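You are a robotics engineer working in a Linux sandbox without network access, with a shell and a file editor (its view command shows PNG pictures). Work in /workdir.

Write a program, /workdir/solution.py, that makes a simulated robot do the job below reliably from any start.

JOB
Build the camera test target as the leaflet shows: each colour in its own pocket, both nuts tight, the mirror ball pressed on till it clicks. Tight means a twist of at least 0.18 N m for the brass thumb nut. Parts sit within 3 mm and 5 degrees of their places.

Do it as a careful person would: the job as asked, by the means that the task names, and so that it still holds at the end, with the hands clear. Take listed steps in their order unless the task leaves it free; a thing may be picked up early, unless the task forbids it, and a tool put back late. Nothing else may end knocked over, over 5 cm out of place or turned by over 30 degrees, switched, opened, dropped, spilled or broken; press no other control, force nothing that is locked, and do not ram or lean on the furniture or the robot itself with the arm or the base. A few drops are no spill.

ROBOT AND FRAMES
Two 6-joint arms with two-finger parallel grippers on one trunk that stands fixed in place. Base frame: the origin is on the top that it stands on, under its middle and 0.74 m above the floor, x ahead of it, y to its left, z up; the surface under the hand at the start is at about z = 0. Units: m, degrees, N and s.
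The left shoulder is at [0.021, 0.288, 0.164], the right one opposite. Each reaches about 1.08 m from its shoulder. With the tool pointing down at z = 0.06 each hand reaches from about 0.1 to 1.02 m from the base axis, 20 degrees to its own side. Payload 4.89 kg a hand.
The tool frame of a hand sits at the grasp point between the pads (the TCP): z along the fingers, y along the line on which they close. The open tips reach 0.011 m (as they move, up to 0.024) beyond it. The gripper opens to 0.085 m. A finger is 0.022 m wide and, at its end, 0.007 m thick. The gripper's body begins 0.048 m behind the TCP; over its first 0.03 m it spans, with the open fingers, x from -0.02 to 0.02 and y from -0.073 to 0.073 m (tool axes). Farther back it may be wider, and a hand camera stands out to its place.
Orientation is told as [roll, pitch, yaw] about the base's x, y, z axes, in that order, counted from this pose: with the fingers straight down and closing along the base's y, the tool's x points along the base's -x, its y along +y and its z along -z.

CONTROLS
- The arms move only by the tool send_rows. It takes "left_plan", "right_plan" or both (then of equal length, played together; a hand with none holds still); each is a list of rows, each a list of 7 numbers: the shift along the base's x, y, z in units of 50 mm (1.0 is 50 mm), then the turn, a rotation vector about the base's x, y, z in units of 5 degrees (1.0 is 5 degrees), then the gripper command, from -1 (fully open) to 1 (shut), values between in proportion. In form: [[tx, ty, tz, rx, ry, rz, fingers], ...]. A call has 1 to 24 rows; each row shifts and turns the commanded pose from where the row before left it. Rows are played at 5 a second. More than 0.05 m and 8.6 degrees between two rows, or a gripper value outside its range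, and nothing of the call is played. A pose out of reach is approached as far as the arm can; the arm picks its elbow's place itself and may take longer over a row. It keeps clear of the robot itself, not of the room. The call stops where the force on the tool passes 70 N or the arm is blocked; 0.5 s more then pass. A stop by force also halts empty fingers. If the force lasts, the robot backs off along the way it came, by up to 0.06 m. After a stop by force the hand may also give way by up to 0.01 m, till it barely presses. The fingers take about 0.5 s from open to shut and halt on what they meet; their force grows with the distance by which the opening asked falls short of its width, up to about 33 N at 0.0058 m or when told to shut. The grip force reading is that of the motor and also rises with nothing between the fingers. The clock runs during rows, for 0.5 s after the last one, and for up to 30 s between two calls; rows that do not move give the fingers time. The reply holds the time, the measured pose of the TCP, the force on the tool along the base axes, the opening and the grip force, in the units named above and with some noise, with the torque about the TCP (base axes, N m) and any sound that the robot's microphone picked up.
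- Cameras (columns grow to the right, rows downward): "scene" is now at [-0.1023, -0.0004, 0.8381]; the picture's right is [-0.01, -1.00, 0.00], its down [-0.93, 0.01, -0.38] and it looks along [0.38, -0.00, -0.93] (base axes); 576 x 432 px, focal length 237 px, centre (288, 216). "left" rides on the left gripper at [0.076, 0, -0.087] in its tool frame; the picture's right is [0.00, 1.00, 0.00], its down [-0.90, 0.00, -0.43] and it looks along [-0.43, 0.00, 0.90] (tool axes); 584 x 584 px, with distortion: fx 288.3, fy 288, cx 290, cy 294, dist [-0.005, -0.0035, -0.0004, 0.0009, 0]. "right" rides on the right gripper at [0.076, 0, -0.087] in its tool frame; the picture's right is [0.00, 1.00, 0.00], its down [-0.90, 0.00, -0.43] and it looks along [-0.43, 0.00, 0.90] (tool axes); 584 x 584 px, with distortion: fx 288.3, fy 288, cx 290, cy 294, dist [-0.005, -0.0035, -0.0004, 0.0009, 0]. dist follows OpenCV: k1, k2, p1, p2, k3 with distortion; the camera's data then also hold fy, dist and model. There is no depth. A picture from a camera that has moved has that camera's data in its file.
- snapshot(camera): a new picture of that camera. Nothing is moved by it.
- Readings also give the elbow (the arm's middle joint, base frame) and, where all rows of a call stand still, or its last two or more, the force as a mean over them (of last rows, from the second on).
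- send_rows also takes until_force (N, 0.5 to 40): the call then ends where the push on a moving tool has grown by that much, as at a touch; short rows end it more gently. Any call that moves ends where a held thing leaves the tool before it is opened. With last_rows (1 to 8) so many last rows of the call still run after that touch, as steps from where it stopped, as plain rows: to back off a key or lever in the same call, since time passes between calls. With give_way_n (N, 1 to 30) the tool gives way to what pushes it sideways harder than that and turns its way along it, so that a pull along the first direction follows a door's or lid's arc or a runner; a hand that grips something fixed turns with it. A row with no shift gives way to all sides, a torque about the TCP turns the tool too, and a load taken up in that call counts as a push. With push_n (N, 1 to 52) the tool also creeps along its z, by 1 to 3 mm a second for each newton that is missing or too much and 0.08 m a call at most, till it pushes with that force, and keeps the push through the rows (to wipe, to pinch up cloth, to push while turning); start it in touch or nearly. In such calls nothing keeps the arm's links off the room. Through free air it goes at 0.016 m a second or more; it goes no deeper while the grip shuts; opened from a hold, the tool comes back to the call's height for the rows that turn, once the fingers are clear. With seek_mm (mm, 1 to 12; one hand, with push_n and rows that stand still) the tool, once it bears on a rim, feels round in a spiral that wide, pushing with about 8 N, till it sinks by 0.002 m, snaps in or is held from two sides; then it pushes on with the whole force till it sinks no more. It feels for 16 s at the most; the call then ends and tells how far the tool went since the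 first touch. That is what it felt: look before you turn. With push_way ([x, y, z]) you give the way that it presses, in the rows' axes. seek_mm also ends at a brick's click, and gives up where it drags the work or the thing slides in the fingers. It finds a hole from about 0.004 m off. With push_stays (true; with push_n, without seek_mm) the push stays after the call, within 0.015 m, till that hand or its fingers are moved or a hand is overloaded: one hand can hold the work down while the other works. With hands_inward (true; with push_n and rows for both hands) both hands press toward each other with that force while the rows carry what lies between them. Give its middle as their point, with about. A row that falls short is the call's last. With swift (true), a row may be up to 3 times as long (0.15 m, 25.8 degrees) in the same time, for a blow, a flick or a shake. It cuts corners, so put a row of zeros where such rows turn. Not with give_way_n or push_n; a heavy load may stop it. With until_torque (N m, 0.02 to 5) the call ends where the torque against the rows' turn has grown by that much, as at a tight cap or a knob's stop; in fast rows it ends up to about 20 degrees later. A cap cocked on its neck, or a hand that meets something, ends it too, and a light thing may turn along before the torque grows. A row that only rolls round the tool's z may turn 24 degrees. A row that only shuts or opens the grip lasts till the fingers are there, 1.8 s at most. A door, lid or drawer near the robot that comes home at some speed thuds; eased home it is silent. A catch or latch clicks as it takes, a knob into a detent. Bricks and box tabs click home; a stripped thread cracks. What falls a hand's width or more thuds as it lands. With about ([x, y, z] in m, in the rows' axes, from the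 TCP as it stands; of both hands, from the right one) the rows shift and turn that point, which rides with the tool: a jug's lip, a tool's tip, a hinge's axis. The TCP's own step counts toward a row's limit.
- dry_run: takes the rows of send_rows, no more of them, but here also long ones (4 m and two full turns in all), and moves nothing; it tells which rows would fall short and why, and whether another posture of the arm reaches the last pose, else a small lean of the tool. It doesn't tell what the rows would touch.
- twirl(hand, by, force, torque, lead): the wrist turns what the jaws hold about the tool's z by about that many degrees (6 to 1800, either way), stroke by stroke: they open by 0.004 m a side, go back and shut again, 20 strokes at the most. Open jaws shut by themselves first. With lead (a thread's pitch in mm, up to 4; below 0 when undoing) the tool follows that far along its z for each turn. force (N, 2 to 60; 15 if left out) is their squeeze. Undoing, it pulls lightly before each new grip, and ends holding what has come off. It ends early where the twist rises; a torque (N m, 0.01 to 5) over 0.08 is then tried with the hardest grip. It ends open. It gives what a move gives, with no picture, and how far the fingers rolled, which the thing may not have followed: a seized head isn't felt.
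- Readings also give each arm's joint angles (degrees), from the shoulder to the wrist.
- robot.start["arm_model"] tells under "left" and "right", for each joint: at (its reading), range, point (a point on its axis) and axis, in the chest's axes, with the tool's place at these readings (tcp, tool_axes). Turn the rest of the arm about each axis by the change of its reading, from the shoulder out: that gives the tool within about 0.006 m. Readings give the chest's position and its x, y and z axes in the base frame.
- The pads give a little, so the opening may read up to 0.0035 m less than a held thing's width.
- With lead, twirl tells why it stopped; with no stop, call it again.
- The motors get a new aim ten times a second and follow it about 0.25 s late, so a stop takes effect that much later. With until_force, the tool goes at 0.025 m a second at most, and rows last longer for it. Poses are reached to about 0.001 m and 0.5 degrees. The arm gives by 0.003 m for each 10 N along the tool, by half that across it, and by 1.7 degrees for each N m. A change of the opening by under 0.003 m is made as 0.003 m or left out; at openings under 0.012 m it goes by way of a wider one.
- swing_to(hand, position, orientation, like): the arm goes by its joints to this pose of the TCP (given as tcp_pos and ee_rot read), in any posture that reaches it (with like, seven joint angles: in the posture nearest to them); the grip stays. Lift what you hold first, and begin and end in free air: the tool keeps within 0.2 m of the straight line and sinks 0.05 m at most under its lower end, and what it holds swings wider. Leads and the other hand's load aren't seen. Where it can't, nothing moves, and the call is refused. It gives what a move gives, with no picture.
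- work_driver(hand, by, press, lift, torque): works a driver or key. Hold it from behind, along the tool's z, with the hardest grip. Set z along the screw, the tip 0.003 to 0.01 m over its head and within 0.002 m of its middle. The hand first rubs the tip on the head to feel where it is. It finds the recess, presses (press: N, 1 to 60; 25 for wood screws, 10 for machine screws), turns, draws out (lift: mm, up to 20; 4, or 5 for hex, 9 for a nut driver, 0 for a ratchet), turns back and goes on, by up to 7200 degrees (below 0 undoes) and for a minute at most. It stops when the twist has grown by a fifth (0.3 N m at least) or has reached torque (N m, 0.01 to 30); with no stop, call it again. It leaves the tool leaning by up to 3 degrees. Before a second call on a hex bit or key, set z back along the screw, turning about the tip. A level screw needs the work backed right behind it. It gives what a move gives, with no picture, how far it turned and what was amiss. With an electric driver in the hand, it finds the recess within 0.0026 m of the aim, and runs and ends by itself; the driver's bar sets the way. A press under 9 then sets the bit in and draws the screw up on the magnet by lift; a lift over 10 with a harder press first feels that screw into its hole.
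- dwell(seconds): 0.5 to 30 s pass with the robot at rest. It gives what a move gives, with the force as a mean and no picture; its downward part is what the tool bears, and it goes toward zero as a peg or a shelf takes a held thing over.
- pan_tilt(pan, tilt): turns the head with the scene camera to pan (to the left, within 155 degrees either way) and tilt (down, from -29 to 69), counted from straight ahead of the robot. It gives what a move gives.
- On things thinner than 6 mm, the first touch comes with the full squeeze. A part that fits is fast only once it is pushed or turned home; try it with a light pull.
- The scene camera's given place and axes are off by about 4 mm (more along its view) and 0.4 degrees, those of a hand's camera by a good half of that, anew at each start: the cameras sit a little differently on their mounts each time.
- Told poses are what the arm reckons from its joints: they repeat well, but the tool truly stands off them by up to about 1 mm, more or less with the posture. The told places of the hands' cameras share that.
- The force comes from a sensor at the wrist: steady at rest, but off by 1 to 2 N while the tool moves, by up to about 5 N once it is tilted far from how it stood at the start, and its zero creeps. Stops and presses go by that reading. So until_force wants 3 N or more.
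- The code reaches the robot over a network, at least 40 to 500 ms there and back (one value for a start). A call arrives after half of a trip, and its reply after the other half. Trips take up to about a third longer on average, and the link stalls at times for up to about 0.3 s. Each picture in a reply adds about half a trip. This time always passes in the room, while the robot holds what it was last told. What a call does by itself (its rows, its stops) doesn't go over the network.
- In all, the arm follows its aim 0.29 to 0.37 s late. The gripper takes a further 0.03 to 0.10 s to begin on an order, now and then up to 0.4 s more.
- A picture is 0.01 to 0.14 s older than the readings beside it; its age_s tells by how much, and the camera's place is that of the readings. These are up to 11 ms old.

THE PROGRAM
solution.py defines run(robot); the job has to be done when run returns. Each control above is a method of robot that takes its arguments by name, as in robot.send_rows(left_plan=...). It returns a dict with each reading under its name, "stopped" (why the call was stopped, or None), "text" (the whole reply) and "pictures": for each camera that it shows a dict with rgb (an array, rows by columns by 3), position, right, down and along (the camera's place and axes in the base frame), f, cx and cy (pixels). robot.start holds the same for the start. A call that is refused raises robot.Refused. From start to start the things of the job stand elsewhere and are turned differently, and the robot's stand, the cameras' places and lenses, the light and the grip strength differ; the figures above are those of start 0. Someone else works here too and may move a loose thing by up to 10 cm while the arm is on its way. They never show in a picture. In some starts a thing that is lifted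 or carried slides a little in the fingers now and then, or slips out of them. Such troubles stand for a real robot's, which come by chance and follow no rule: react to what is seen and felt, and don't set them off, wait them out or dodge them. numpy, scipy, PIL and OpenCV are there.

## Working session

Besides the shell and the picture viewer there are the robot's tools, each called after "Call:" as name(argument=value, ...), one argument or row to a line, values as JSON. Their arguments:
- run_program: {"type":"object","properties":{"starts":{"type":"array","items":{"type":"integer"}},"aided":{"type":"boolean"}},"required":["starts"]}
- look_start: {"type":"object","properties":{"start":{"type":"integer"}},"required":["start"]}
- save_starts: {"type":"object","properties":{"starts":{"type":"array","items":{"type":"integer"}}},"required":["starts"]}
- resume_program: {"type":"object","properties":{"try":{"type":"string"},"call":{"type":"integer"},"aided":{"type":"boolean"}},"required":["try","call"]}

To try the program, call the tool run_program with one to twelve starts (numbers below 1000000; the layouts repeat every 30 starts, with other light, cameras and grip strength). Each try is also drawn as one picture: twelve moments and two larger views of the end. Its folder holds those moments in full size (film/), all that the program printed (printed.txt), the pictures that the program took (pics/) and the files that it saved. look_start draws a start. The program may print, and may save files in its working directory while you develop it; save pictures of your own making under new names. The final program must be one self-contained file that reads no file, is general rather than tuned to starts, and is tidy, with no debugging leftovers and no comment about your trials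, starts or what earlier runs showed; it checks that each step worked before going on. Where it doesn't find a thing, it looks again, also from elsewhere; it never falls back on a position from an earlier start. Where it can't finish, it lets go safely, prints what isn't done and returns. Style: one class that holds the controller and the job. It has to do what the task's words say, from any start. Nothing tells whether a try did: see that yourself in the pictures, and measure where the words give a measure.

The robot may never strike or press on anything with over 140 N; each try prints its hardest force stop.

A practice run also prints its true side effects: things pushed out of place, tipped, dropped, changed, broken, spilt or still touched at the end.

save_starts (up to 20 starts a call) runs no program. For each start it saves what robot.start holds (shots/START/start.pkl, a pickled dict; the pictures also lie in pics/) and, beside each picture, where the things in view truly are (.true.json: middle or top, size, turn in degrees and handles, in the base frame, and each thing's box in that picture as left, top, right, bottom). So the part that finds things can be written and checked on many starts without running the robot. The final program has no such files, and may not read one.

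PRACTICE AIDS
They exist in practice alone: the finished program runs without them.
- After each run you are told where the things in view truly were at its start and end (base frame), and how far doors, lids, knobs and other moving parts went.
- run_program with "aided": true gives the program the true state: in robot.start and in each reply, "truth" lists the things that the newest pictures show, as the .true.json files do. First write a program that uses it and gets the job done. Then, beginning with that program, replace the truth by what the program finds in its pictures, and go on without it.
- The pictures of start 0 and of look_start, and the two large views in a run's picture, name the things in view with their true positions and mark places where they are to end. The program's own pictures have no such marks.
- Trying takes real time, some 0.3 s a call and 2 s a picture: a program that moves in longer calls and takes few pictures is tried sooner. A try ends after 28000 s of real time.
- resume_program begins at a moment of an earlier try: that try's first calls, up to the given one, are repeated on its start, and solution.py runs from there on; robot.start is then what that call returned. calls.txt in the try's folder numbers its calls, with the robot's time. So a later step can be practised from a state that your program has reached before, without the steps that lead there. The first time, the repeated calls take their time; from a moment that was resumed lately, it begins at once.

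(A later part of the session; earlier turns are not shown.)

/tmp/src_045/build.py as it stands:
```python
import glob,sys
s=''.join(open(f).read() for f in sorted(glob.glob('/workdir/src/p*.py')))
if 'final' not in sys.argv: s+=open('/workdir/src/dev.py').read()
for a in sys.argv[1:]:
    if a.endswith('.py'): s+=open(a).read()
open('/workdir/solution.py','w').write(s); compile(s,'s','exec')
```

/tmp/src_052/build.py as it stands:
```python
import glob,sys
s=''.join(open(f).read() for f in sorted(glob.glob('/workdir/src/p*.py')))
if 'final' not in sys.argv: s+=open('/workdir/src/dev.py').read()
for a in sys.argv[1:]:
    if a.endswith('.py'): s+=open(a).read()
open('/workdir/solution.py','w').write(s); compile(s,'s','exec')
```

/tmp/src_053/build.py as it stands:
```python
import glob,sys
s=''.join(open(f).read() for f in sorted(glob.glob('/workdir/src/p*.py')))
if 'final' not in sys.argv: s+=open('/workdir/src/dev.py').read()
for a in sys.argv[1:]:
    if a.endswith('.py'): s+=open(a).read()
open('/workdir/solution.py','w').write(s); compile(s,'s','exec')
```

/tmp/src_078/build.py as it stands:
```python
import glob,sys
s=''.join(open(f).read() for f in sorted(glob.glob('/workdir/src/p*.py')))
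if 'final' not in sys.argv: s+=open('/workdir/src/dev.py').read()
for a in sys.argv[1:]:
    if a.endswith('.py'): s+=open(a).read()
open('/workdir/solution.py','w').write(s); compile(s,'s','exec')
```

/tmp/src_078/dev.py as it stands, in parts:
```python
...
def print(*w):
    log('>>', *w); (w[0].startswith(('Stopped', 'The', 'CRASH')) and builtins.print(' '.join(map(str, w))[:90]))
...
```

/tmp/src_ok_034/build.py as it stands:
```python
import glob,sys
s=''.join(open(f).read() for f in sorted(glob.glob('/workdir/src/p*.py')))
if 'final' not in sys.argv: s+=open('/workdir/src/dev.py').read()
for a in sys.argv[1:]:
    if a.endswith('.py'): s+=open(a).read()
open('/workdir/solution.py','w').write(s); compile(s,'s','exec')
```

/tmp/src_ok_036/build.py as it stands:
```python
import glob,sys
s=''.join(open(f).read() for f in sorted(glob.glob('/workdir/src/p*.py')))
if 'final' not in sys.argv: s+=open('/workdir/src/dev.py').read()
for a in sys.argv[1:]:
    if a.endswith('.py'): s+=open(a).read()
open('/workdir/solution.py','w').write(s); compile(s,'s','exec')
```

Call:
resume_program(
  try="078_start213",
  call=802,
)

```text
start 213: the program ran to its end; ended at 1316 s after 19 calls; force stops 0; side effects: none; picture: runs/084_start213/film.png
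truly, at the start (base frame, m): target base middle [0.284, -0.03, 0.02], turned -165.0 degrees; red block middle [0.268, -0.318, 0.013], turned -85.0 degrees; green block middle [0.354, -0.386, 0.013], turned -85.0 degrees; blue block middle [0.26, -0.242, 0.013], turned -85.0 degrees; white block middle [0.324, -0.323, 0.013], turned -177.0 degrees; grey block middle [0.275, -0.394, 0.013], turned -85.0 degrees; yellow block middle [0.34, -0.235, 0.013], turned -85.0 degrees; window mask middle [0.341, 0.265, 0.025], turned -89.0 degrees; brass thumb nut middle [0.238, 0.338, 0.012], turned -89.0 degrees; brass thumb nut middle [0.239, 0.268, 0.012], turned -89.0 degrees; mirror ball middle [0.236, 0.193, 0.035], turned -89.0 degrees; yellow t-shirt middle [0.568, -0.421, 0.036], its own corners (two of the hem, then the upper outer ends) [[0.489, -0.425, 0.005], [0.561, -0.417, 0.005], [0.617, -0.519, 0.005], [0.513, -0.344, 0.005]], the middle of its top edge [0.652, -0.444, 0.009], 20% lying open; blue washing tub middle [0.565, -0.43, 0.043], turned -90.0 degrees; target leaflet middle [0.591, 0.037, 0.133], turned -89.0 degrees; block tray middle [0.307, -0.314, 0.006], turned -85.0 degrees; folded blue t-shirt middle [0.585, 0.435, 0.031], turned -89.0 degrees
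truly, at the end (base frame, m): target base middle [0.283, -0.029, 0.02], turned -165.0 degrees; red block middle [0.338, -0.018, 0.019], turned -75.0 degrees; green block middle [0.284, -0.032, 0.019], turned -165.0 degrees; blue block middle [0.23, -0.046, 0.019], turned -75.0 degrees; white block middle [0.325, 0.036, 0.019], turned -165.0 degrees; grey block middle [0.27, 0.022, 0.019], turned -75.0 degrees; yellow block middle [0.216, 0.008, 0.019], turned -75.0 degrees; window mask middle [0.277, -0.005, 0.038], turned 15.0 degrees; brass thumb nut middle [0.177, -0.032, 0.04], turned -178.0 degrees; brass thumb nut middle [0.378, 0.021, 0.04], turned 132.0 degrees; mirror ball middle [0.236, 0.193, 0.035], turned -89.0 degrees; yellow t-shirt middle [0.568, -0.421, 0.036], its own corners (two of the hem, then the upper outer ends) [[0.489, -0.425, 0.005], [0.561, -0.417, 0.005], [0.617, -0.519, 0.005], [0.513, -0.344, 0.005]], the middle of its top edge [0.652, -0.444, 0.009], 20% lying open; blue washing tub middle [0.565, -0.43, 0.043], turned -90.0 degrees; folded blue t-shirt middle [0.585, 0.435, 0.031], turned -89.0 degrees; block tray middle [0.307, -0.314, 0.006], turned -85.0 degrees
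True [ 0.02  -0.    -0.     0.035 -0.035  0.   ] None False
None left hand would fall short: row 1, 2, 3, 4, 5, 6 (row 1: the arm would meet the 
[0.3   0.1   0.201 0.1   0.    0.2  ]
[0.339 0.559 0.37  0.    0.    0.2  ]
```

```bash
cd /workdir; python3 src/build.py final; cp solution.py tmp/solution_final_085.py; rm -rf /tmp/src_085; cp -r src /tmp/src_085; tail -5 solution.py; python3 -m pyflakes solution.py 2>&1 | head
```

```text
            self.park(self.working)


def run(robot):
    TargetBuilder(robot).build()
python3.13: No module named pyflakes
```

Call:
run_program(
  starts=[213,243],
)

```text
start 213: the program ran to its end; ended at 1404 s after 883 calls; force stops 0; side effects: none; picture: runs/085_start213/film.png
truly, at the start (base frame, m): target base middle [0.284, -0.03, 0.02], turned -165.0 degrees; red block middle [0.268, -0.318, 0.013], turned -85.0 degrees; green block middle [0.354, -0.386, 0.013], turned -85.0 degrees; blue block middle [0.26, -0.242, 0.013], turned -85.0 degrees; white block middle [0.324, -0.323, 0.013], turned -177.0 degrees; grey block middle [0.275, -0.394, 0.013], turned -85.0 degrees; yellow block middle [0.34, -0.235, 0.013], turned -85.0 degrees; window mask middle [0.341, 0.265, 0.025], turned -89.0 degrees; brass thumb nut middle [0.238, 0.338, 0.012], turned -89.0 degrees; brass thumb nut middle [0.239, 0.268, 0.012], turned -89.0 degrees; mirror ball middle [0.236, 0.193, 0.035], turned -89.0 degrees; yellow t-shirt middle [0.568, -0.421, 0.036], its own corners (two of the hem, then the upper outer ends) [[0.489, -0.425, 0.005], [0.561, -0.417, 0.005], [0.617, -0.519, 0.005], [0.513, -0.344, 0.005]], the middle of its top edge [0.652, -0.444, 0.009], 20% lying open; blue washing tub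 middle [0.565, -0.43, 0.043], turned -90.0 degrees; target leaflet middle [0.591, 0.037, 0.133], turned -89.0 degrees; block tray middle [0.307, -0.314, 0.006], turned -85.0 degrees; folded blue t-shirt middle [0.585, 0.435, 0.031], turned -89.0 degrees
truly, at the end (base frame, m): target base middle [0.284, -0.031, 0.02], turned -166.0 degrees; red block middle [0.339, -0.02, 0.019], turned -75.0 degrees; green block middle [0.285, -0.034, 0.019], turned -76.0 degrees; blue block middle [0.231, -0.048, 0.019], turned -76.0 degrees; white block middle [0.325, 0.034, 0.019], turned -165.0 degrees; grey block middle [0.271, 0.02, 0.019], turned -75.0 degrees; yellow block middle [0.216, 0.006, 0.019], turned -76.0 degrees; window mask middle [0.278, -0.007, 0.038], turned 15.0 degrees; brass thumb nut middle [0.177, -0.034, 0.04], turned 170.0 degrees; brass thumb nut middle [0.379, 0.018, 0.04], turned 140.0 degrees; mirror ball middle [0.3, -0.095, 0.059], turned -119.0 degrees; yellow t-shirt middle [0.568, -0.421, 0.036], its own corners (two of the hem, then the upper outer ends) [[0.489, -0.425, 0.005], [0.561, -0.417, 0.005], [0.617, -0.519, 0.005], [0.513, -0.344, 0.005]], the middle of its top edge [0.652, -0.444, 0.009], 20% lying open; blue washing tub middle [0.565, -0.43, 0.043], turned -90.0 degrees; folded blue t-shirt middle [0.585, 0.435, 0.031], turned -89.0 degrees; block tray middle [0.307, -0.314, 0.006], turned -85.0 degrees
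green block: it isn't where it was
The camera test target is built.

start 243: the program ran to its end; ended at 1207 s after 733 calls; force stops 0; side effects: none; picture: runs/085_start243/film.png
truly, at the start (base frame, m): target base middle [0.284, -0.03, 0.02], turned -165.0 degrees; red block middle [0.268, -0.318, 0.013], turned -85.0 degrees; green block middle [0.354, -0.386, 0.013], turned -85.0 degrees; blue block middle [0.26, -0.242, 0.013], turned -85.0 degrees; white block middle [0.324, -0.323, 0.013], turned -177.0 degrees; grey block middle [0.275, -0.394, 0.013], turned -85.0 degrees; yellow block middle [0.34, -0.235, 0.013], turned -85.0 degrees; window mask middle [0.341, 0.265, 0.025], turned -89.0 degrees; brass thumb nut middle [0.238, 0.338, 0.012], turned -89.0 degrees; brass thumb nut middle [0.239, 0.268, 0.012], turned -89.0 degrees; mirror ball middle [0.236, 0.193, 0.035], turned -89.0 degrees; target leaflet middle [0.591, 0.037, 0.133], turned -89.0 degrees; yellow t-shirt middle [0.568, -0.421, 0.036], its own corners (two of the hem, then the upper outer ends) [[0.489, -0.425, 0.005], [0.561, -0.417, 0.005], [0.617, -0.519, 0.005], [0.513, -0.344, 0.005]], the middle of its top edge [0.652, -0.444, 0.009], 20% lying open; blue washing tub middle [0.565, -0.43, 0.043], turned -90.0 degrees; mask tray middle [0.303, 0.264, 0.008], turned -89.0 degrees; folded blue t-shirt middle [0.585, 0.435, 0.031], turned -89.0 degrees
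truly, at the end (base frame, m): target base middle [0.284, -0.03, 0.02], turned -165.0 degrees; red block middle [0.339, -0.019, 0.019], turned -75.0 degrees; green block middle [0.285, -0.033, 0.019], turned -76.0 degrees; blue block middle [0.231, -0.047, 0.019], turned -75.0 degrees; white block middle [0.325, 0.035, 0.019], turned -166.0 degrees; grey block middle [0.271, 0.021, 0.019], turned -75.0 degrees; yellow block middle [0.217, 0.007, 0.019], turned -76.0 degrees; window mask middle [0.278, -0.006, 0.038], turned 15.0 degrees; brass thumb nut middle [0.379, 0.02, 0.04], turned 166.0 degrees; brass thumb nut middle [0.177, -0.033, 0.04], turned 156.0 degrees; mirror ball middle [0.301, -0.093, 0.059], turned -119.0 degrees; yellow t-shirt middle [0.568, -0.421, 0.036], its own corners (two of the hem, then the upper outer ends) [[0.489, -0.425, 0.005], [0.561, -0.417, 0.005], [0.617, -0.519, 0.005], [0.513, -0.344, 0.005]], the middle of its top edge [0.652, -0.444, 0.009], 20% lying open; blue washing tub middle [0.565, -0.43, 0.043], turned -90.0 degrees; folded blue t-shirt middle [0.585, 0.435, 0.031], turned -89.0 degrees; block tray middle [0.307, -0.314, 0.006], turned -85.0 degrees
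The camera test target is built.
```

Call:
run_program(
  starts=[223,224,225,226,227,228,229,230,231,232],
)

```text
start 223: the program ran to its end; ended at 1322 s after 872 calls; force stops 0; side effects: none; picture: runs/086_start223/film.png
truly, at the start (base frame, m): target base middle [0.297, 0.086, 0.02], turned 152.0 degrees; red block middle [0.269, -0.196, 0.013], turned -50.0 degrees; green block middle [0.36, -0.282, 0.013], turned -86.0 degrees; blue block middle [0.269, -0.136, 0.013], turned -86.0 degrees; white block middle [0.354, -0.206, 0.013], turned -86.0 degrees; grey block middle [0.28, -0.288, 0.013], turned -86.0 degrees; yellow block middle [0.349, -0.13, 0.013], turned -86.0 degrees; window mask middle [0.348, 0.365, 0.025], turned -90.0 degrees; brass thumb nut middle [0.246, 0.44, 0.012], turned -90.0 degrees; mirror ball middle [0.242, 0.295, 0.035], turned -90.0 degrees; yellow t-shirt middle [0.568, -0.321, 0.036], its own corners (two of the hem, then the upper outer ends) [[0.489, -0.325, 0.005], [0.561, -0.317, 0.005], [0.617, -0.419, 0.005], [0.513, -0.244, 0.005]], the middle of its top edge [0.652, -0.344, 0.009], 20% lying open; blue washing tub middle [0.565, -0.33, 0.043], turned -90.0 degrees; folded blue t-shirt middle [0.585, 0.535, 0.031], turned -89.0 degrees; target leaflet middle [0.587, 0.057, 0.133], turned -94.0 degrees; folded red t-shirt middle [0.595, 0.539, 0.01], turned -91.0 degrees; block tray middle [0.314, -0.209, 0.006], turned -86.0 degrees
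truly, at the end (base frame, m): target base middle [0.299, 0.083, 0.02], turned 151.0 degrees; red block middle [0.346, 0.053, 0.019], turned -119.0 degrees; green block middle [0.297, 0.081, 0.019], turned -119.0 degrees; blue block middle [0.248, 0.108, 0.019], turned -119.0 degrees; white block middle [0.374, 0.102, 0.019], turned -119.0 degrees; grey block middle [0.325, 0.13, 0.019], turned -119.0 degrees; yellow block middle [0.275, 0.156, 0.019], turned -119.0 degrees; window mask middle [0.312, 0.104, 0.038], turned -30.0 degrees; brass thumb nut middle [0.402, 0.054, 0.04], turned 164.0 degrees; brass thumb nut middle [0.22, 0.155, 0.04], turned 148.0 degrees; mirror ball middle [0.267, 0.026, 0.059], turned 165.0 degrees; mask tray middle [0.31, 0.365, 0.008], turned -90.0 degrees; folded blue t-shirt middle [0.585, 0.535, 0.031], turned -89.0 degrees; folded red t-shirt middle [0.595, 0.539, 0.01], turned -91.0 degrees
blue block: it isn't where it was
The camera test target is built.

start 224: the program ran to its end; ended at 1267 s after 837 calls; force stops 0; side effects: none; picture: runs/086_start224/film.png
truly, at the start (base frame, m): target base middle [0.288, 0.001, 0.02], turned 6.0 degrees; red block middle [0.258, -0.298, 0.013], turned 148.0 degrees; green block middle [0.353, -0.37, 0.013], turned -77.0 degrees; blue block middle [0.241, -0.24, 0.013], turned -77.0 degrees; white block middle [0.336, -0.296, 0.013], turned -77.0 degrees; grey block middle [0.275, -0.388, 0.013], turned -77.0 degrees; yellow block middle [0.319, -0.222, 0.013], turned -77.0 degrees; window mask middle [0.351, 0.247, 0.025], turned 86.0 degrees; brass thumb nut middle [0.233, 0.334, 0.012], turned -87.0 degrees; brass thumb nut middle [0.237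, 0.264, 0.012], turned -87.0 degrees; mirror ball middle [0.237, 0.189, 0.035], turned -87.0 degrees; target leaflet middle [0.558, 0.022, 0.133], turned -90.0 degrees; yellow t-shirt middle [0.568, -0.421, 0.036], its own corners (two of the hem, then the upper outer ends) [[0.489, -0.425, 0.005], [0.561, -0.417, 0.005], [0.617, -0.519, 0.005], [0.513, -0.344, 0.005]], the middle of its top edge [0.652, -0.444, 0.009], 20% lying open; blue washing tub middle [0.565, -0.43, 0.043], turned -90.0 degrees; mask tray middle [0.301, 0.262, 0.008], turned -87.0 degrees; folded blue t-shirt middle [0.585, 0.435, 0.031], turned -89.0 degrees
truly, at the end (base frame, m): target base middle [0.288, 0.002, 0.02], turned 5.0 degrees; red block middle [0.232, 0.001, 0.019], turned 95.0 degrees; green block middle [0.288, 0.006, 0.019], turned -85.0 degrees; blue block middle [0.344, 0.01, 0.019], turned -175.0 degrees; white block middle [0.237, -0.055, 0.019], turned -85.0 degrees; grey block middle [0.292, -0.05, 0.019], turned -85.0 degrees; yellow block middle [0.348, -0.046, 0.019], turned -85.0 degrees; window mask middle [0.291, -0.023, 0.038], turned -175.0 degrees; brass thumb nut middle [0.187, -0.031, 0.04], turned 158.0 degrees; brass thumb nut middle [0.394, -0.013, 0.04], turned 172.0 degrees; mirror ball middle [0.283, 0.068, 0.059], turned -102.0 degrees; yellow t-shirt middle [0.568, -0.421, 0.036], its own corners (two of the hem, then the upper outer ends) [[0.489, -0.425, 0.005], [0.561, -0.417, 0.005], [0.617, -0.519, 0.005], [0.513, -0.344, 0.005]], the middle of its top edge [0.652, -0.444, 0.009], 20% lying open; blue washing tub middle [0.565, -0.43, 0.043], turned -90.0 degrees; folded blue t-shirt middle [0.585, 0.435, 0.031], turned -89.0 degrees; block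 tray middle [0.297, -0.305, 0.006], turned -77.0 degrees
The camera test target is built.

start 225: the program ran to its end; ended at 1493 s after 847 calls; force stops 0; side effects: none; picture: runs/086_start225/film.png
truly, at the start (base frame, m): target base middle [0.267, 0.079, 0.02], turned -97.0 degrees; red block middle [0.281, -0.209, 0.013], turned -87.0 degrees; green block middle [0.365, -0.281, 0.013], turned -87.0 degrees; blue block middle [0.277, -0.134, 0.013], turned -87.0 degrees; white block middle [0.361, -0.205, 0.013], turned -87.0 degrees; grey block middle [0.285, -0.285, 0.013], turned -87.0 degrees; yellow block middle [0.357, -0.13, 0.013], turned -87.0 degrees; window mask middle [0.363, 0.396, 0.025], turned -104.0 degrees; brass thumb nut middle [0.246, 0.44, 0.012], turned -90.0 degrees; brass thumb nut middle [0.246, 0.37, 0.012], turned -90.0 degrees; mirror ball middle [0.242, 0.295, 0.035], turned -90.0 degrees; yellow t-shirt middle [0.568, -0.321, 0.036], its own corners (two of the hem, then the upper outer ends) [[0.489, -0.325, 0.005], [0.561, -0.317, 0.005], [0.617, -0.419, 0.005], [0.513, -0.244, 0.005]], the middle of its top edge [0.652, -0.344, 0.009], 20% lying open; target leaflet middle [0.617, 0.051, 0.133], turned -90.0 degrees; blue washing tub middle [0.565, -0.33, 0.043], turned -90.0 degrees; folded blue t-shirt middle [0.585, 0.535, 0.031], turned -89.0 degrees; folded red t-shirt middle [0.595, 0.539, 0.01], turned -91.0 degrees
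truly, at the end (base frame, m): target base middle [0.263, 0.078, 0.02], turned -96.0 degrees; red block middle [0.273, 0.133, 0.019], turned -96.0 degrees; green block middle [0.267, 0.078, 0.019], turned -96.0 degrees; blue block middle [0.26, 0.022, 0.019], turned -96.0 degrees; white block middle [0.218, 0.14, 0.019], turned -96.0 degrees; grey block middle [0.211, 0.085, 0.019], turned -96.0 degrees; yellow block middle [0.205, 0.028, 0.019], turned -96.0 degrees; window mask middle [0.239, 0.08, 0.038], turned 84.0 degrees; brass thumb nut middle [0.251, 0.184, 0.04], turned 129.0 degrees; brass thumb nut middle [0.228, -0.022, 0.04], turned 142.0 degrees; mirror ball middle [0.329, 0.071, 0.059], turned 165.0 degrees; mask tray middle [0.31, 0.365, 0.008], turned -90.0 degrees; folded blue t-shirt middle [0.585, 0.535, 0.031], turned -89.0 degrees; folded red t-shirt middle [0.595, 0.539, 0.01], turned -91.0 degrees
blue block: it isn't where it was
The camera test target is built.

start 226: the program ran to its end; ended at 1219 s after 846 calls; force stops 0; side effects: none; picture: runs/086_start226/film.png
truly, at the start (base frame, m): target base middle [0.242, 0.041, 0.02], turned -89.0 degrees; red block middle [0.223, -0.26, 0.013], turned -90.0 degrees; green block middle [0.303, -0.336, 0.013], turned -90.0 degrees; blue block middle [0.223, -0.184, 0.013], turned -90.0 degrees; white block middle [0.303, -0.26, 0.013], turned -90.0 degrees; grey block middle [0.223, -0.336, 0.013], turned -90.0 degrees; yellow block middle [0.303, -0.184, 0.013], turned -90.0 degrees; window mask middle [0.314, 0.366, 0.024], turned -103.0 degrees; brass thumb nut middle [0.196, 0.39, 0.012], turned -90.0 degrees; brass thumb nut middle [0.196, 0.32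, 0.012], turned -90.0 degrees; mirror ball middle [0.192, 0.245, 0.035], turned -90.0 degrees; yellow t-shirt middle [0.518, -0.371, 0.036], its own corners (two of the hem, then the upper outer ends) [[0.439, -0.375, 0.005], [0.511, -0.367, 0.005], [0.567, -0.469, 0.005], [0.463, -0.294, 0.005]], the middle of its top edge [0.602, -0.394, 0.009], 20% lying open; blue washing tub middle [0.515, -0.38, 0.043], turned -90.0 degrees; target leaflet middle [0.534, 0.07, 0.133], turned -88.0 degrees; block tray middle [0.263, -0.26, 0.006], turned -90.0 degrees; folded blue t-shirt middle [0.535, 0.485, 0.031], turned -89.0 degrees
truly, at the end (base frame, m): target base middle [0.24, 0.042, 0.02], turned -88.0 degrees; red block middle [0.242, 0.098, 0.019], turned -88.0 degrees; green block middle [0.244, 0.042, 0.019], turned -88.0 degrees; blue block middle [0.246, -0.014, 0.019], turned -88.0 degrees; white block middle [0.186, 0.096, 0.019], turned -88.0 degrees; grey block middle [0.188, 0.041, 0.019], turned -88.0 degrees; yellow block middle [0.19, -0.016, 0.019], turned -88.0 degrees; window mask middle [0.216, 0.041, 0.038], turned 92.0 degrees; brass thumb nut middle [0.22, -0.063, 0.04], turned -172.0 degrees; brass thumb nut middle [0.213, 0.145, 0.04], turned 132.0 degrees; mirror ball middle [0.306, 0.044, 0.059], turned 180.0 degrees; folded blue t-shirt middle [0.535, 0.485, 0.031], turned -89.0 degrees; folded red t-shirt middle [0.545, 0.489, 0.01], turned -91.0 degrees; yellow t-shirt middle [0.518, -0.371, 0.036], its own corners (two of the hem, then the upper outer ends) [[0.439, -0.375, 0.005], [0.511, -0.367, 0.005], [0.567, -0.469, 0.005], [0.463, -0.294, 0.005]], the middle of its top edge [0.602, -0.394, 0.009], 20% lying open; blue washing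 tub middle [0.515, -0.38, 0.043], turned -90.0 degrees; mask tray middle [0.26, 0.315, 0.008], turned -90.0 degrees
The camera test target is built.

start 227: the program ran to its end; ended at 1087 s after 759 calls; force stops 0; side effects: none; picture: runs/086_start227/film.png
truly, at the start (base frame, m): target base middle [0.289, -0.026, 0.02], turned 3.0 degrees; red block middle [0.278, -0.309, 0.013], turned -94.0 degrees; green block middle [0.353, -0.39, 0.013], turned -94.0 degrees; blue block middle [0.283, -0.233, 0.013], turned -94.0 degrees; white block middle [0.353, -0.299, 0.013], turned 79.0 degrees; grey block middle [0.273, -0.385, 0.013], turned -94.0 degrees; yellow block middle [0.363, -0.239, 0.013], turned -94.0 degrees; window mask middle [0.351, 0.267, 0.025], turned -93.0 degrees; brass thumb nut middle [0.252, 0.346, 0.012], turned -93.0 degrees; brass thumb nut middle [0.249, 0.276, 0.012], turned -93.0 degrees; mirror ball middle [0.242, 0.202, 0.035], turned -93.0 degrees; yellow t-shirt middle [0.568, -0.42, 0.036], its own corners (two of the hem, then the upper outer ends) [[0.489, -0.425, 0.005], [0.561, -0.417, 0.005], [0.617, -0.519, 0.005], [0.513, -0.344, 0.005]], the middle of its top edge [0.652, -0.443, 0.009], 20% lying open; blue washing tub middle [0.565, -0.43, 0.043], turned -90.0 degrees; target leaflet middle [0.601, -0.007, 0.133], turned -90.0 degrees; mask tray middle [0.313, 0.268, 0.008], turned -93.0 degrees; folded blue t-shirt middle [0.585, 0.436, 0.031], turned -89.0 degrees
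truly, at the end (base frame, m): target base middle [0.289, -0.025, 0.02], turned 3.0 degrees; red block middle [0.233, -0.024, 0.019], turned -87.0 degrees; green block middle [0.289, -0.021, 0.019], turned -87.0 degrees; blue block middle [0.345, -0.018, 0.019], turned -87.0 degrees; white block middle [0.236, -0.079, 0.019], turned 93.0 degrees; grey block middle [0.292, -0.077, 0.019], turned -87.0 degrees; yellow block middle [0.348, -0.074, 0.019], turned -87.0 degrees; window mask middle [0.29, -0.05, 0.038], turned 3.0 degrees; brass thumb nut middle [0.187, -0.054, 0.04], turned 154.0 degrees; brass thumb nut middle [0.394, -0.043, 0.04], turned 166.0 degrees; mirror ball middle [0.286, 0.041, 0.059], turned -123.0 degrees; yellow t-shirt middle [0.568, -0.42, 0.036], its own corners (two of the hem, then the upper outer ends) [[0.489, -0.425, 0.005], [0.561, -0.417, 0.005], [0.617, -0.519, 0.005], [0.513, -0.344, 0.005]], the middle of its top edge [0.652, -0.443, 0.009], 20% lying open; blue washing tub middle [0.565, -0.43, 0.043], turned -90.0 degrees; folded blue t-shirt middle [0.585, 0.436, 0.031], turned -89.0 degrees; block tray middle [0.318, -0.312, 0.006], turned -94.0 degrees
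The camera test target is built.

start 228: the program ran to its end; ended at 1280 s after 813 calls; force stops 0; side effects: none; picture: runs/086_start228/film.png
truly, at the start (base frame, m): target base middle [0.262, 0.023, 0.02], turned 94.0 degrees; red block middle [0.256, -0.281, 0.013], turned 3.0 degrees; green block middle [0.355, -0.332, 0.013], turned -82.0 degrees; blue block middle [0.255, -0.192, 0.013], turned -82.0 degrees; white block middle [0.345, -0.257, 0.013], turned -82.0 degrees; grey block middle [0.276, -0.343, 0.013], turned -82.0 degrees; yellow block middle [0.335, -0.182, 0.013], turned -82.0 degrees; window mask middle [0.31, 0.316, 0.025], turned -93.0 degrees; brass thumb nut middle [0.212, 0.396, 0.012], turned -93.0 degrees; brass thumb nut middle [0.208, 0.326, 0.012], turned -93.0 degrees; mirror ball middle [0.2, 0.251, 0.035], turned -93.0 degrees; yellow t-shirt middle [0.568, -0.371, 0.036], its own corners (two of the hem, then the upper outer ends) [[0.489, -0.375, 0.005], [0.561, -0.367, 0.005], [0.617, -0.469, 0.005], [0.513, -0.294, 0.005]], the middle of its top edge [0.652, -0.394, 0.009], 20% lying open; target leaflet middle [0.553, 0.021, 0.133], turned -91.0 degrees; blue washing tub middle [0.565, -0.38, 0.043], turned -90.0 degrees; block tray middle [0.305, -0.262, 0.006], turned -82.0 degrees
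truly, at the end (base frame, m): target base middle [0.262, 0.027, 0.02], turned 93.0 degrees; red block middle [0.261, -0.028, 0.019], turned 3.0 degrees; green block middle [0.258, 0.028, 0.019], turned -86.0 degrees; blue block middle [0.254, 0.083, 0.019], turned -87.0 degrees; white block middle [0.316, -0.025, 0.019], turned -86.0 degrees; grey block middle [0.313, 0.031, 0.019], turned -87.0 degrees; yellow block middle [0.31, 0.087, 0.019], turned -87.0 degrees; window mask middle [0.286, 0.029, 0.038], turned -87.0 degrees; brass thumb nut middle [0.291, -0.075, 0.04], turned 153.0 degrees; brass thumb nut middle [0.28, 0.133, 0.04], turned 137.0 degrees; mirror ball middle [0.196, 0.024, 0.059], turned 177.0 degrees; folded blue t-shirt middle [0.585, 0.485, 0.031], turned -89.0 degrees; folded red t-shirt middle [0.595, 0.489, 0.01], turned -91.0 degrees; mask tray middle [0.272, 0.318, 0.008], turned -93.0 degrees; yellow t-shirt middle [0.568, -0.371, 0.036], its own corners (two of the hem, then the upper outer ends) [[0.489, -0.375, 0.005], [0.561, -0.367, 0.005], [0.617, -0.469, 0.005], [0.513, -0.294, 0.005]], the middle of its top edge [0.652, -0.394, 0.009], 20% lying open
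yellow block: it isn't where it was
mask: the hand stopped on its way (stopped in row 4 (left hand): the held thing left the tool; the commanded pose is now the measured one)
The camera test target is built.

start 229: the program ran to its end; ended at 1476 s after 870 calls; force stops 0; side effects: none; picture: runs/086_start229/film.png
truly, at the start (base frame, m): target base middle [0.246, 0.026, 0.02], turned -86.0 degrees; red block middle [0.222, -0.262, 0.013], turned -89.0 degrees; green block middle [0.303, -0.336, 0.013], turned -89.0 degrees; blue block middle [0.221, -0.186, 0.013], turned -89.0 degrees; white block middle [0.293, -0.282, 0.013], turned -23.0 degrees; grey block middle [0.223, -0.338, 0.013], turned -89.0 degrees; yellow block middle [0.301, -0.185, 0.013], turned -89.0 degrees; window mask middle [0.298, 0.315, 0.025], turned -90.0 degrees; brass thumb nut middle [0.196, 0.32, 0.012], turned -90.0 degrees; mirror ball middle [0.192, 0.245, 0.035], turned -90.0 degrees; target leaflet middle [0.543, 0.012, 0.133], turned -85.0 degrees; yellow t-shirt middle [0.518, -0.371, 0.036], its own corners (two of the hem, then the upper outer ends) [[0.439, -0.375, 0.005], [0.511, -0.367, 0.005], [0.567, -0.469, 0.005], [0.463, -0.294, 0.005]], the middle of its top edge [0.602, -0.394, 0.009], 20% lying open; blue washing tub middle [0.515, -0.38, 0.043], turned -90.0 degrees; folded blue t-shirt middle [0.535, 0.485, 0.031], turned -89.0 degrees; folded red t-shirt middle [0.545, 0.489, 0.01], turned -91.0 degrees; mask tray middle [0.26, 0.315, 0.008], turned -90.0 degrees
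truly, at the end (base frame, m): target base middle [0.245, 0.028, 0.02], turned -87.0 degrees; red block middle [0.245, 0.085, 0.019], turned -87.0 degrees; green block middle [0.248, 0.029, 0.019], turned -177.0 degrees; blue block middle [0.251, -0.027, 0.019], turned -87.0 degrees; white block middle [0.189, 0.082, 0.019], turned 3.0 degrees; grey block middle [0.192, 0.026, 0.019], turned -87.0 degrees; yellow block middle [0.195, -0.03, 0.019], turned -177.0 degrees; window mask middle [0.22, 0.028, 0.038], turned -87.0 degrees; brass thumb nut middle [0.215, 0.131, 0.04], turned 155.0 degrees; brass thumb nut middle [0.226, -0.077, 0.04], turned 169.0 degrees; mirror ball middle [0.31, 0.032, 0.059], turned -180.0 degrees; folded blue t-shirt middle [0.535, 0.485, 0.031], turned -89.0 degrees; folded red t-shirt middle [0.545, 0.489, 0.01], turned -91.0 degrees; yellow t-shirt middle [0.518, -0.371, 0.036], its own corners (two of the hem, then the upper outer ends) [[0.439, -0.375, 0.005], [0.511, -0.367, 0.005], [0.567, -0.469, 0.005], [0.463, -0.294, 0.005]], the middle of its top edge [0.602, -0.394, 0.009], 20% lying open; blue washing tub middle [0.515, -0.38, 0.043], turned -90.0 degrees; mask tray middle [0.26, 0.315, 0.008], turned -90.0 degrees
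yellow block: it isn't in the fingers
The camera test target is built.

start 230: the program ran to its end; ended at 1393 s after 842 calls; force stops 0; side effects: none; picture: runs/086_start230/film.png
truly, at the start (base frame, m): target base middle [0.236, 0.038, 0.02], turned -87.0 degrees; red block middle [0.203, -0.263, 0.013], turned -77.0 degrees; green block middle [0.298, -0.319, 0.013], turned -77.0 degrees; blue block middle [0.186, -0.189, 0.013], turned -77.0 degrees; white block middle [0.258, -0.241, 0.013], turned 84.0 degrees; grey block middle [0.22, -0.337, 0.013], turned -77.0 degrees; yellow block middle [0.265, -0.171, 0.013], turned -77.0 degrees; window mask middle [0.29, 0.316, 0.025], turned -89.0 degrees; brass thumb nut middle [0.188, 0.39, 0.012], turned -89.0 degrees; brass thumb nut middle [0.188, 0.32, 0.012], turned -89.0 degrees; mirror ball middle [0.185, 0.245, 0.035], turned -89.0 degrees; target leaflet middle [0.512, 0.068, 0.133], turned -95.0 degrees; yellow t-shirt middle [0.518, -0.371, 0.036], its own corners (two of the hem, then the upper outer ends) [[0.439, -0.375, 0.005], [0.511, -0.367, 0.005], [0.567, -0.469, 0.005], [0.463, -0.294, 0.005]], the middle of its top edge [0.602, -0.394, 0.009], 20% lying open; blue washing tub middle [0.515, -0.38, 0.043], turned -90.0 degrees; folded blue t-shirt middle [0.535, 0.485, 0.031], turned -89.0 degrees; folded red t-shirt middle [0.545, 0.489, 0.01], turned -91.0 degrees
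truly, at the end (base frame, m): target base middle [0.237, 0.038, 0.02], turned -87.0 degrees; red block middle [0.238, 0.094, 0.019], turned -87.0 degrees; green block middle [0.241, 0.038, 0.019], turned -87.0 degrees; blue block middle [0.244, -0.018, 0.019], turned -87.0 degrees; white block middle [0.182, 0.091, 0.019], turned 94.0 degrees; grey block middle [0.185, 0.036, 0.019], turned -87.0 degrees; yellow block middle [0.188, -0.021, 0.019], turned -87.0 degrees; window mask middle [0.213, 0.036, 0.038], turned -87.0 degrees; brass thumb nut middle [0.208, 0.14, 0.04], turned 166.0 degrees; brass thumb nut middle [0.219, -0.067, 0.04], turned 157.0 degrees; mirror ball middle [0.303, 0.041, 0.059], turned -179.0 degrees; folded blue t-shirt middle [0.535, 0.485, 0.031], turned -89.0 degrees; folded red t-shirt middle [0.545, 0.489, 0.01], turned -91.0 degrees; yellow t-shirt middle [0.518, -0.371, 0.036], its own corners (two of the hem, then the upper outer ends) [[0.439, -0.375, 0.005], [0.511, -0.367, 0.005], [0.567, -0.469, 0.005], [0.463, -0.294, 0.005]], the middle of its top edge [0.602, -0.394, 0.009], 20% lying open; blue washing tub middle [0.515, -0.38, 0.043], turned -90.0 degrees; mask tray middle [0.252, 0.316, 0.008], turned -89.0 degrees
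The camera test target is built.

start 231: the program ran to its end; ended at 1127 s after 774 calls; force stops 0; side effects: none; picture: runs/086_start231/film.png
truly, at the start (base frame, m): target base middle [0.251, -0.014, 0.02], turned -84.0 degrees; red block middle [0.26, -0.284, 0.013], turned -69.0 degrees; green block middle [0.311, -0.376, 0.013], turned -96.0 degrees; blue block middle [0.248, -0.217, 0.013], turned -96.0 degrees; white block middle [0.319, -0.301, 0.013], turned -96.0 degrees; grey block middle [0.232, -0.368, 0.013], turned -96.0 degrees; yellow block middle [0.327, -0.225, 0.013], turned -96.0 degrees; window mask middle [0.314, 0.268, 0.025], turned -89.0 degrees; brass thumb nut middle [0.21, 0.341, 0.012], turned -89.0 degrees; brass thumb nut middle [0.212, 0.271, 0.012], turned -89.0 degrees; mirror ball middle [0.209, 0.196, 0.035], turned -89.0 degrees; target leaflet middle [0.565, 0.023, 0.133], turned -89.0 degrees; yellow t-shirt middle [0.568, -0.421, 0.036], its own corners (two of the hem, then the upper outer ends) [[0.489, -0.425, 0.005], [0.561, -0.417, 0.005], [0.617, -0.519, 0.005], [0.513, -0.344, 0.005]], the middle of its top edge [0.652, -0.444, 0.009], 20% lying open; blue washing tub middle [0.565, -0.43, 0.043], turned -90.0 degrees; block tray middle [0.279, -0.297, 0.006], turned -96.0 degrees; folded blue t-shirt middle [0.585, 0.435, 0.031], turned -89.0 degrees
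truly, at the end (base frame, m): target base middle [0.25, -0.013, 0.02], turned -84.0 degrees; red block middle [0.248, 0.044, 0.019], turned -84.0 degrees; green block middle [0.254, -0.012, 0.019], turned -84.0 degrees; blue block middle [0.259, -0.068, 0.019], turned -84.0 degrees; white block middle [0.192, 0.038, 0.019], turned -84.0 degrees; grey block middle [0.198, -0.019, 0.019], turned -84.0 degrees; yellow block middle [0.203, -0.073, 0.019], turned -84.0 degrees; window mask middle [0.225, -0.015, 0.038], turned -84.0 degrees; brass thumb nut middle [0.237, -0.119, 0.04], turned -179.0 degrees; brass thumb nut middle [0.216, 0.088, 0.04], turned 137.0 degrees; mirror ball middle [0.316, -0.006, 0.059], turned -134.0 degrees; yellow t-shirt middle [0.568, -0.421, 0.036], its own corners (two of the hem, then the upper outer ends) [[0.489, -0.425, 0.005], [0.561, -0.417, 0.005], [0.617, -0.519, 0.005], [0.513, -0.344, 0.005]], the middle of its top edge [0.652, -0.444, 0.009], 20% lying open; blue washing tub middle [0.565, -0.43, 0.043], turned -90.0 degrees; folded blue t-shirt middle [0.585, 0.435, 0.031], turned -89.0 degrees
grey block: it isn't where it was
The camera test target is built.

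start 232: the program ran to its end; ended at 1405 s after 828 calls; force stops 0; side effects: none; picture: runs/086_start232/film.png
truly, at the start (base frame, m): target base middle [0.276, -0.015, 0.02], turned 8.0 degrees; red block middle [0.273, -0.299, 0.013], turned -84.0 degrees; green block middle [0.36, -0.367, 0.013], turned -84.0 degrees; blue block middle [0.266, -0.223, 0.013], turned -84.0 degrees; white block middle [0.353, -0.291, 0.013], turned -84.0 degrees; grey block middle [0.281, -0.374, 0.013], turned -84.0 degrees; yellow block middle [0.346, -0.215, 0.013], turned -84.0 degrees; window mask middle [0.317, 0.261, 0.025], turned -101.0 degrees; brass thumb nut middle [0.231, 0.354, 0.012], turned -101.0 degrees; brass thumb nut middle [0.218, 0.285, 0.012], turned -101.0 degrees; mirror ball middle [0.2, 0.212, 0.035], turned -101.0 degrees; yellow t-shirt middle [0.568, -0.421, 0.036], its own corners (two of the hem, then the upper outer ends) [[0.489, -0.425, 0.005], [0.561, -0.417, 0.005], [0.617, -0.519, 0.005], [0.513, -0.344, 0.005]], the middle of its top edge [0.652, -0.444, 0.009], 20% lying open; blue washing tub middle [0.565, -0.43, 0.043], turned -90.0 degrees; target leaflet middle [0.584, -0.027, 0.133], turned -96.0 degrees; block tray middle [0.313, -0.295, 0.006], turned -84.0 degrees; folded blue t-shirt middle [0.585, 0.435, 0.031], turned -89.0 degrees
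truly, at the end (base frame, m): target base middle [0.274, -0.013, 0.02], turned 7.0 degrees; red block middle [0.218, -0.016, 0.019], turned -83.0 degrees; green block middle [0.274, -0.009, 0.019], turned -83.0 degrees; blue block middle [0.33, -0.002, 0.019], turned -83.0 degrees; white block middle [0.224, -0.071, 0.019], turned -84.0 degrees; grey block middle [0.281, -0.065, 0.019], turned -84.0 degrees; yellow block middle [0.336, -0.058, 0.019], turned -84.0 degrees; window mask middle [0.278, -0.037, 0.038], turned -174.0 degrees; brass thumb nut middle [0.174, -0.049, 0.04], turned 150.0 degrees; brass thumb nut middle [0.381, -0.025, 0.04], turned 178.0 degrees; mirror ball middle [0.267, 0.053, 0.059], turned -176.0 degrees; yellow t-shirt middle [0.568, -0.421, 0.036], its own corners (two of the hem, then the upper outer ends) [[0.489, -0.425, 0.005], [0.561, -0.417, 0.005], [0.617, -0.519, 0.005], [0.513, -0.344, 0.005]], the middle of its top edge [0.652, -0.444, 0.009], 20% lying open; blue washing tub middle [0.565, -0.43, 0.043], turned -90.0 degrees; folded blue t-shirt middle [0.585, 0.435, 0.031], turned -89.0 degrees
The camera test target is built.
```

```bash
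cd /workdir
cat > tmp/chk86.py <<'E'
import numpy as np
# base(x,y,yaw); red green blue white grey yellow mask (x,y,z,yaw); nuts, ball (x,y,z): true end places as reported
D={
223:[(299,83,151),(346,53,19,-119),(297,81,19,-119),(248,108,19,-119),(374,102,19,-119),(325,130,19,-119),(275,156,19,-119),(312,104,38,-30),(402,54,40),(220,155,40),(267,26,59)],
224:[(288,2,5),(232,1,19,95),(288,6,19,-85),(344,10,19,-175),(237,-55,19,-85),(292,-50,19,-85),(348,-46,19,-85),(291,-23,38,-175),(187,-31,40),(394,-13,40),(283,68,59)],
225:[(263,78,-96),(273,133,19,-96),(267,78,19,-96),(260,22,19,-96),(218,140,19,-96),(211,85,19,-96),(205,28,19,-96),(239,80,38,84),(251,184,40),(228,-22,40),(329,71,59)],
226:[(240,42,-88),(242,98,19,-88),(244,42,19,-88),(246,-14,19,-88),(186,96,19,-88),(188,41,19,-88),(190,-16,19,-88),(216,41,38,92),(220,-63,40),(213,145,40),(306,44,59)],
227:[(289,-25,3),(233,-24,19,-87),(289,-21,19,-87),(345,-18,19,-87),(236,-79,19,93),(292,-77,19,-87),(348,-74,19,-87),(290,-50,38,3),(187,-54,40),(394,-43,40),(286,41,59)],
228:[(262,27,93),(261,-28,19,3),(258,28,19,-86),(254,83,19,-87),(316,-25,19,-86),(313,31,19,-87),(310,87,19,-87),(286,29,38,-87),(291,-75,40),(280,133,40),(196,24,59)],
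229:[(245,28,-87),(245,85,19,-87),(248,29,19,-177),(251,-27,19,-87),(189,82,19,3),(192,26,19,-87),(195,-30,19,-177),(220,28,38,-87),(215,131,40),(226,-77,40),(310,32,59)],
230:[(237,38,-87),(238,94,19,-87),(241,38,19,-87),(244,-18,19,-87),(182,91,19,94),(185,36,19,-87),(188,-21,19,-87),(213,36,38,-87),(208,140,40),(219,-67,40),(303,41,59)],
231:[(250,-13,-84),(248,44,19,-84),(254,-12,19,-84),(259,-68,19,-84),(192,38,19,-84),(198,-19,19,-84),(203,-73,19,-84),(225,-15,38,-84),(237,-119,40),(216,88,40),(316,-6,59)],
232:[(274,-13,7),(218,-16,19,-83),(274,-9,19,-83),(330,-2,19,-83),(224,-71,19,-84),(281,-65,19,-84),(336,-58,19,-84),(278,-37,38,-174),(174,-49,40),(381,-25,40),(267,53,59)]}
S=[(-56,4),(0,4),(56,4),(-56,-52),(0,-52),(56,-52),(0,-24),(104,-24),(104,-24),(0,66)]
for k,(b,*P) in D.items():
    a=np.radians(b[2]); R=np.array([[np.cos(a),np.sin(a)],[-np.sin(a),np.cos(a)]]); off=[]; ang=[]
    for i,(p,s) in enumerate(zip(P,S)):
        u=R@(np.array(p[:2])-b[:2])
        if i in(7,8): u[0]=abs(u[0])
        off.append(np.linalg.norm(u-s))
        if len(p)==4: per=180 if i==6 else 90; ang.append(abs((p[3]-b[2]+per/2)%per-per/2))
    print(k,'worst mm %.1f'%max(off),'worst deg',max(ang),'z',sorted({p[2] for p in P}))
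E
python3 tmp/chk86.py
python3 - <<'E'
from PIL import Image, ImageDraw
import glob
out=Image.new('RGB',(1600,1200))
for i,s in enumerate(range(223,233)):
    im=Image.open(f'/workdir/runs/086_start{s}/film.png').convert('RGB')
    fs=sorted(glob.glob(f'/workdir/runs/086_start{s}/film/*'))
    if i==0: print([f.split('/')[-1] for f in fs], Image.open(fs[-1]).size)
E
```

```text
223 worst mm 1.7 worst deg 1.0 z [19, 38, 40, 59]
224 worst mm 1.4 worst deg 0.0 z [19, 38, 40, 59]
225 worst mm 1.6 worst deg 0.0 z [19, 38, 40, 59]
226 worst mm 0.8 worst deg 0.0 z [19, 38, 40, 59]
227 worst mm 1.1 worst deg 0.0 z [19, 38, 40, 59]
228 worst mm 1.7 worst deg 1.0 z [19, 38, 40, 59]
229 worst mm 1.6 worst deg 0.0 z [19, 38, 40, 59]
230 worst mm 0.7 worst deg 1.0 z [19, 38, 40, 59]
231 worst mm 1.6 worst deg 0.0 z [19, 38, 40, 59]
232 worst mm 1.2 worst deg 1.0 z [19, 38, 40, 59]
['00_0s.png', '01_40s.png', '02_96s.png', '03_144s.png', '04_206s.png', '05_325s.png', '06_448s.png', '07_698s.png', '08_820s.png', '09_958s.png', '10_1180s.png', '11_1322s.png'] (640, 400)
```

```bash
cd /workdir; python3 - <<'E'
from PIL import Image, ImageDraw
import glob
out=Image.new('RGB',(1600,1200))
for i,s in enumerate(range(223,233)):
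    f=sorted(glob.glob(f'/workdir/runs/086_start{s}/film/*'))[-1]
    im=Image.open(f).convert('RGB').crop((200,110,440,350)).resize((400,400),Image.LANCZOS)
    ImageDraw.Draw(im).text((5,5),str(s),fill='yellow'); out.paste(im,(400*(i%4),400*(i//4)))
out.save('tmp/ends86.png')
E
for s in 223 224 225 226 227 228 229 230 231 232; do echo -n "$s: "; tail -1 runs/086_start$s/calls.txt; done; cat tmp/x_kit.py | head -60; cat tmp/x_e.py; cat tmp/x_tight.py
```

```text
223: 872 1321.6 s send_rows
224: 837 1266.5 s send_rows
225: 847 1492.8 s send_rows
226: 846 1218.6 s send_rows
227: 759 1086.8 s send_rows
228: 813 1280.2 s send_rows
229: 870 1475.7 s send_rows
230: 842 1392.5 s send_rows
231: 774 1126.5 s send_rows
232: 828 1405.0 s send_rows


class Kit:
    def __init__(s, robot):
        s.robot = robot
        start = dict(robot.dwell(seconds=0.5))
        start["pictures"] = {h: robot.snapshot(camera=h)["pictures"][h] for h in SIDE}
        robot.start = start
        s.j = j = TargetBuilder(robot); s.h = j.working = "left"; j.rear = 0.45
        j.travel(s.h, np.array([0.33, 0.03, 0.32, 0, 0, 0]), opening=0.05)
        T = s.truth(); n = sorted([t for t in T if "nut" in t["name"]], key=lambda t: -t["centre"][1])
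        s.c = {"A": np.array(n[0]["centre"]), "B": np.array(n[1]["centre"])}
        s.baseyaw = [t["yaw"] for t in T if "base" in t["name"]][0]
        s.yaw = {"A": n[0]["yaw"] - s.baseyaw, "B": n[1]["yaw"] - s.baseyaw}; s.total = {"A": 0, "B": 0}; s.at = None
    def truth(s): return s.robot.snapshot(camera=s.h)["truth"]
    def see(s, k):
        T = s.truth(); t = min([t for t in T if "nut" in t["name"]], key=lambda o: np.linalg.norm(np.subtract(o["centre"], s.c[k])))
        s.baseyaw = ([b["yaw"] for b in T if "base" in b["name"]] + [s.baseyaw])[0]
        y = t["yaw"] - s.baseyaw; s.total[k] -= wrap(y - s.yaw[k]); s.yaw[k] = y; s.c[k] = np.array(t["centre"]); s.foot = t["foot_top_z"][0]
        s.mask = [(m["foot_top_z"], m["tilt"]) for m in T if m["name"] == "window mask"]
        return s.total[k]
    def grip(s, k, yaw, opening=0):
        j, h = s.j, s.h
        j.move(h, opening=0.036)
        if s.at != k:
            if s.at: j.move(h, raised(j.aim[h], 0.04))
            j.travel(h, raised(grip_pose("nut", frame((*s.c[k][:2], 0.032)), yaw, 0), 0.035), level=0.12, opening=0.036)
            s.at = k
        s.see(k)
        goal = grip_pose("nut", frame((*s.c[k][:2], 0.0318 - s.total[k] / 360e3)), yaw, 0)
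        j.move(h, np.r_[goal[:5], j.aim[h][5]]); j.aim[h][:5] = goal[:5]; j.move(h, goal, turn=22, rest=2)
        s.zero = j.reading[h + "_torque"][2]; j.move(h, opening=opening)
    def spin(s, k, by):
        """clockwise positive"""
        goal = s.total[k] + by
        while abs(goal - s.total[k]) > 6:
            d = np.clip(goal - s.total[k], -120, 120)
            s.grip(k, 50 if d > 0 else -70, 0)
            s.j.move(s.h, s.j.aim[s.h] - [0, 0, d / 360e3, 0, 0, d], turn=15); t0 = s.total[k]
            if abs(s.see(k) - t0) < 3: break
        print("spun", k, "to", s.total[k], "foot", s.foot, "mask", s.mask)
    def trace(s, k, way, n, step=4, stuck=12):
        s.grip(k, 50 if way > 0 else -70); out = []; angles = []
        for _ in range(n):
            if not -85 < s.j.aim[s.h][5] < 65: s.grip(k, 50 if way > 0 else -70); out.append("|")
            s.j.move(s.h, s.j.aim[s.h] - [0, 0, way * step / 360e3, 0, 0, way * step], rest=1)
            tw = s.j.reading[s.h + "_torque"][2] - s.zero; angles.append(s.see(k))
            out.append("%d/%d" % (100 * tw, angles[-1]))
            if len(angles) > stuck and abs(angles[-1] - angles[-1 - stuck]) <= 1: break
        print(k, "cw" if way > 0 else "undo", " ".join(out), "mask", s.mask, "grip", s.j.reading[s.h + "_gripper_force"])
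    def done(s):
        s.j.move(s.h, opening=0.036); s.j.move(s.h, raised(s.j.aim[s.h], 0.04))


def undo_probe(robot):
    k = Kit(robot); res = []
    for n in "AB":
        k.grip(n, -70); tw = []
        for _ in range(36):
            k.j.move(k.h, k.j.aim[k.h] + [0, 0, 0, 0, 0, 3], rest=1)
            tw.append((k.zero - k.j.reading[k.h + "_torque"][2], k.see(n)))
            if tw[-1][1] <= -9: break
        first = [t for t, a in tw if a > -3] or [0]
        moving = [t for t, a in tw if a <= -3]
        res.append("%s: peak before 3deg %.2f, moving %s, turned %d" % (n, max(first), np.round(moving[:4], 2).tolist(), tw[-1][1]))
    builtins.print("UNDO grip %.0f" % k.j.reading[k.h + "_gripper_force"], *res); k.done()
dev_run = run
def run(robot):
    dev_run(robot); undo_probe(robot)


def run(robot):
    start = dict(robot.dwell(seconds=0.5))
    start["pictures"] = {h: robot.snapshot(camera=h)["pictures"][h] for h in SIDE}
    robot.start = start
    j = TargetBuilder(robot); h = j.working = "left"; j.rear = 0.45
    j.travel(h, np.array([0.33, 0.03, 0.32, 0, 0, 0]), opening=0.05)
    T = robot.snapshot(camera=h)["truth"]
    nuts = lambda T: [t for t in T if "nut" in t["name"]]
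    for t in nuts(T):
        c = np.array(t["centre"]); place = frame((c[0], c[1], t["foot_top_z"][0]))
        pose = grip_pose("nut", place, -10, 0)
        mine = lambda: min(nuts(robot.snapshot(camera=h)["truth"]), key=lambda o: np.linalg.norm(np.subtract(o["centre"], c)))
        j.travel(h, raised(pose, 0.03), level=0.12, opening=0.036)
        before = mine()["yaw"]
        j.move(h, pose, until_force=5); j.move(h, rest=2); zero = j.reading[h + "_torque"][2]
        j.move(h, opening=0); tw = [0]
        while len(tw) < 45 and max(tw) < 0.22:
            j.move(h, j.aim[h] + [0, 0, 0, 0, 0, 1.5], rest=2); tw.append(zero - j.reading[h + "_torque"][2])
        j.move(h, opening=0.036); j.move(h, raised(j.aim[h], 0.03), rest=2)
        print("nut at", c.round(3), "undoing twist %.2f" % max(tw), "after", len(tw) - 1, "steps; nut turned by %.0f deg" % wrap(mine()["yaw"] - before))
```

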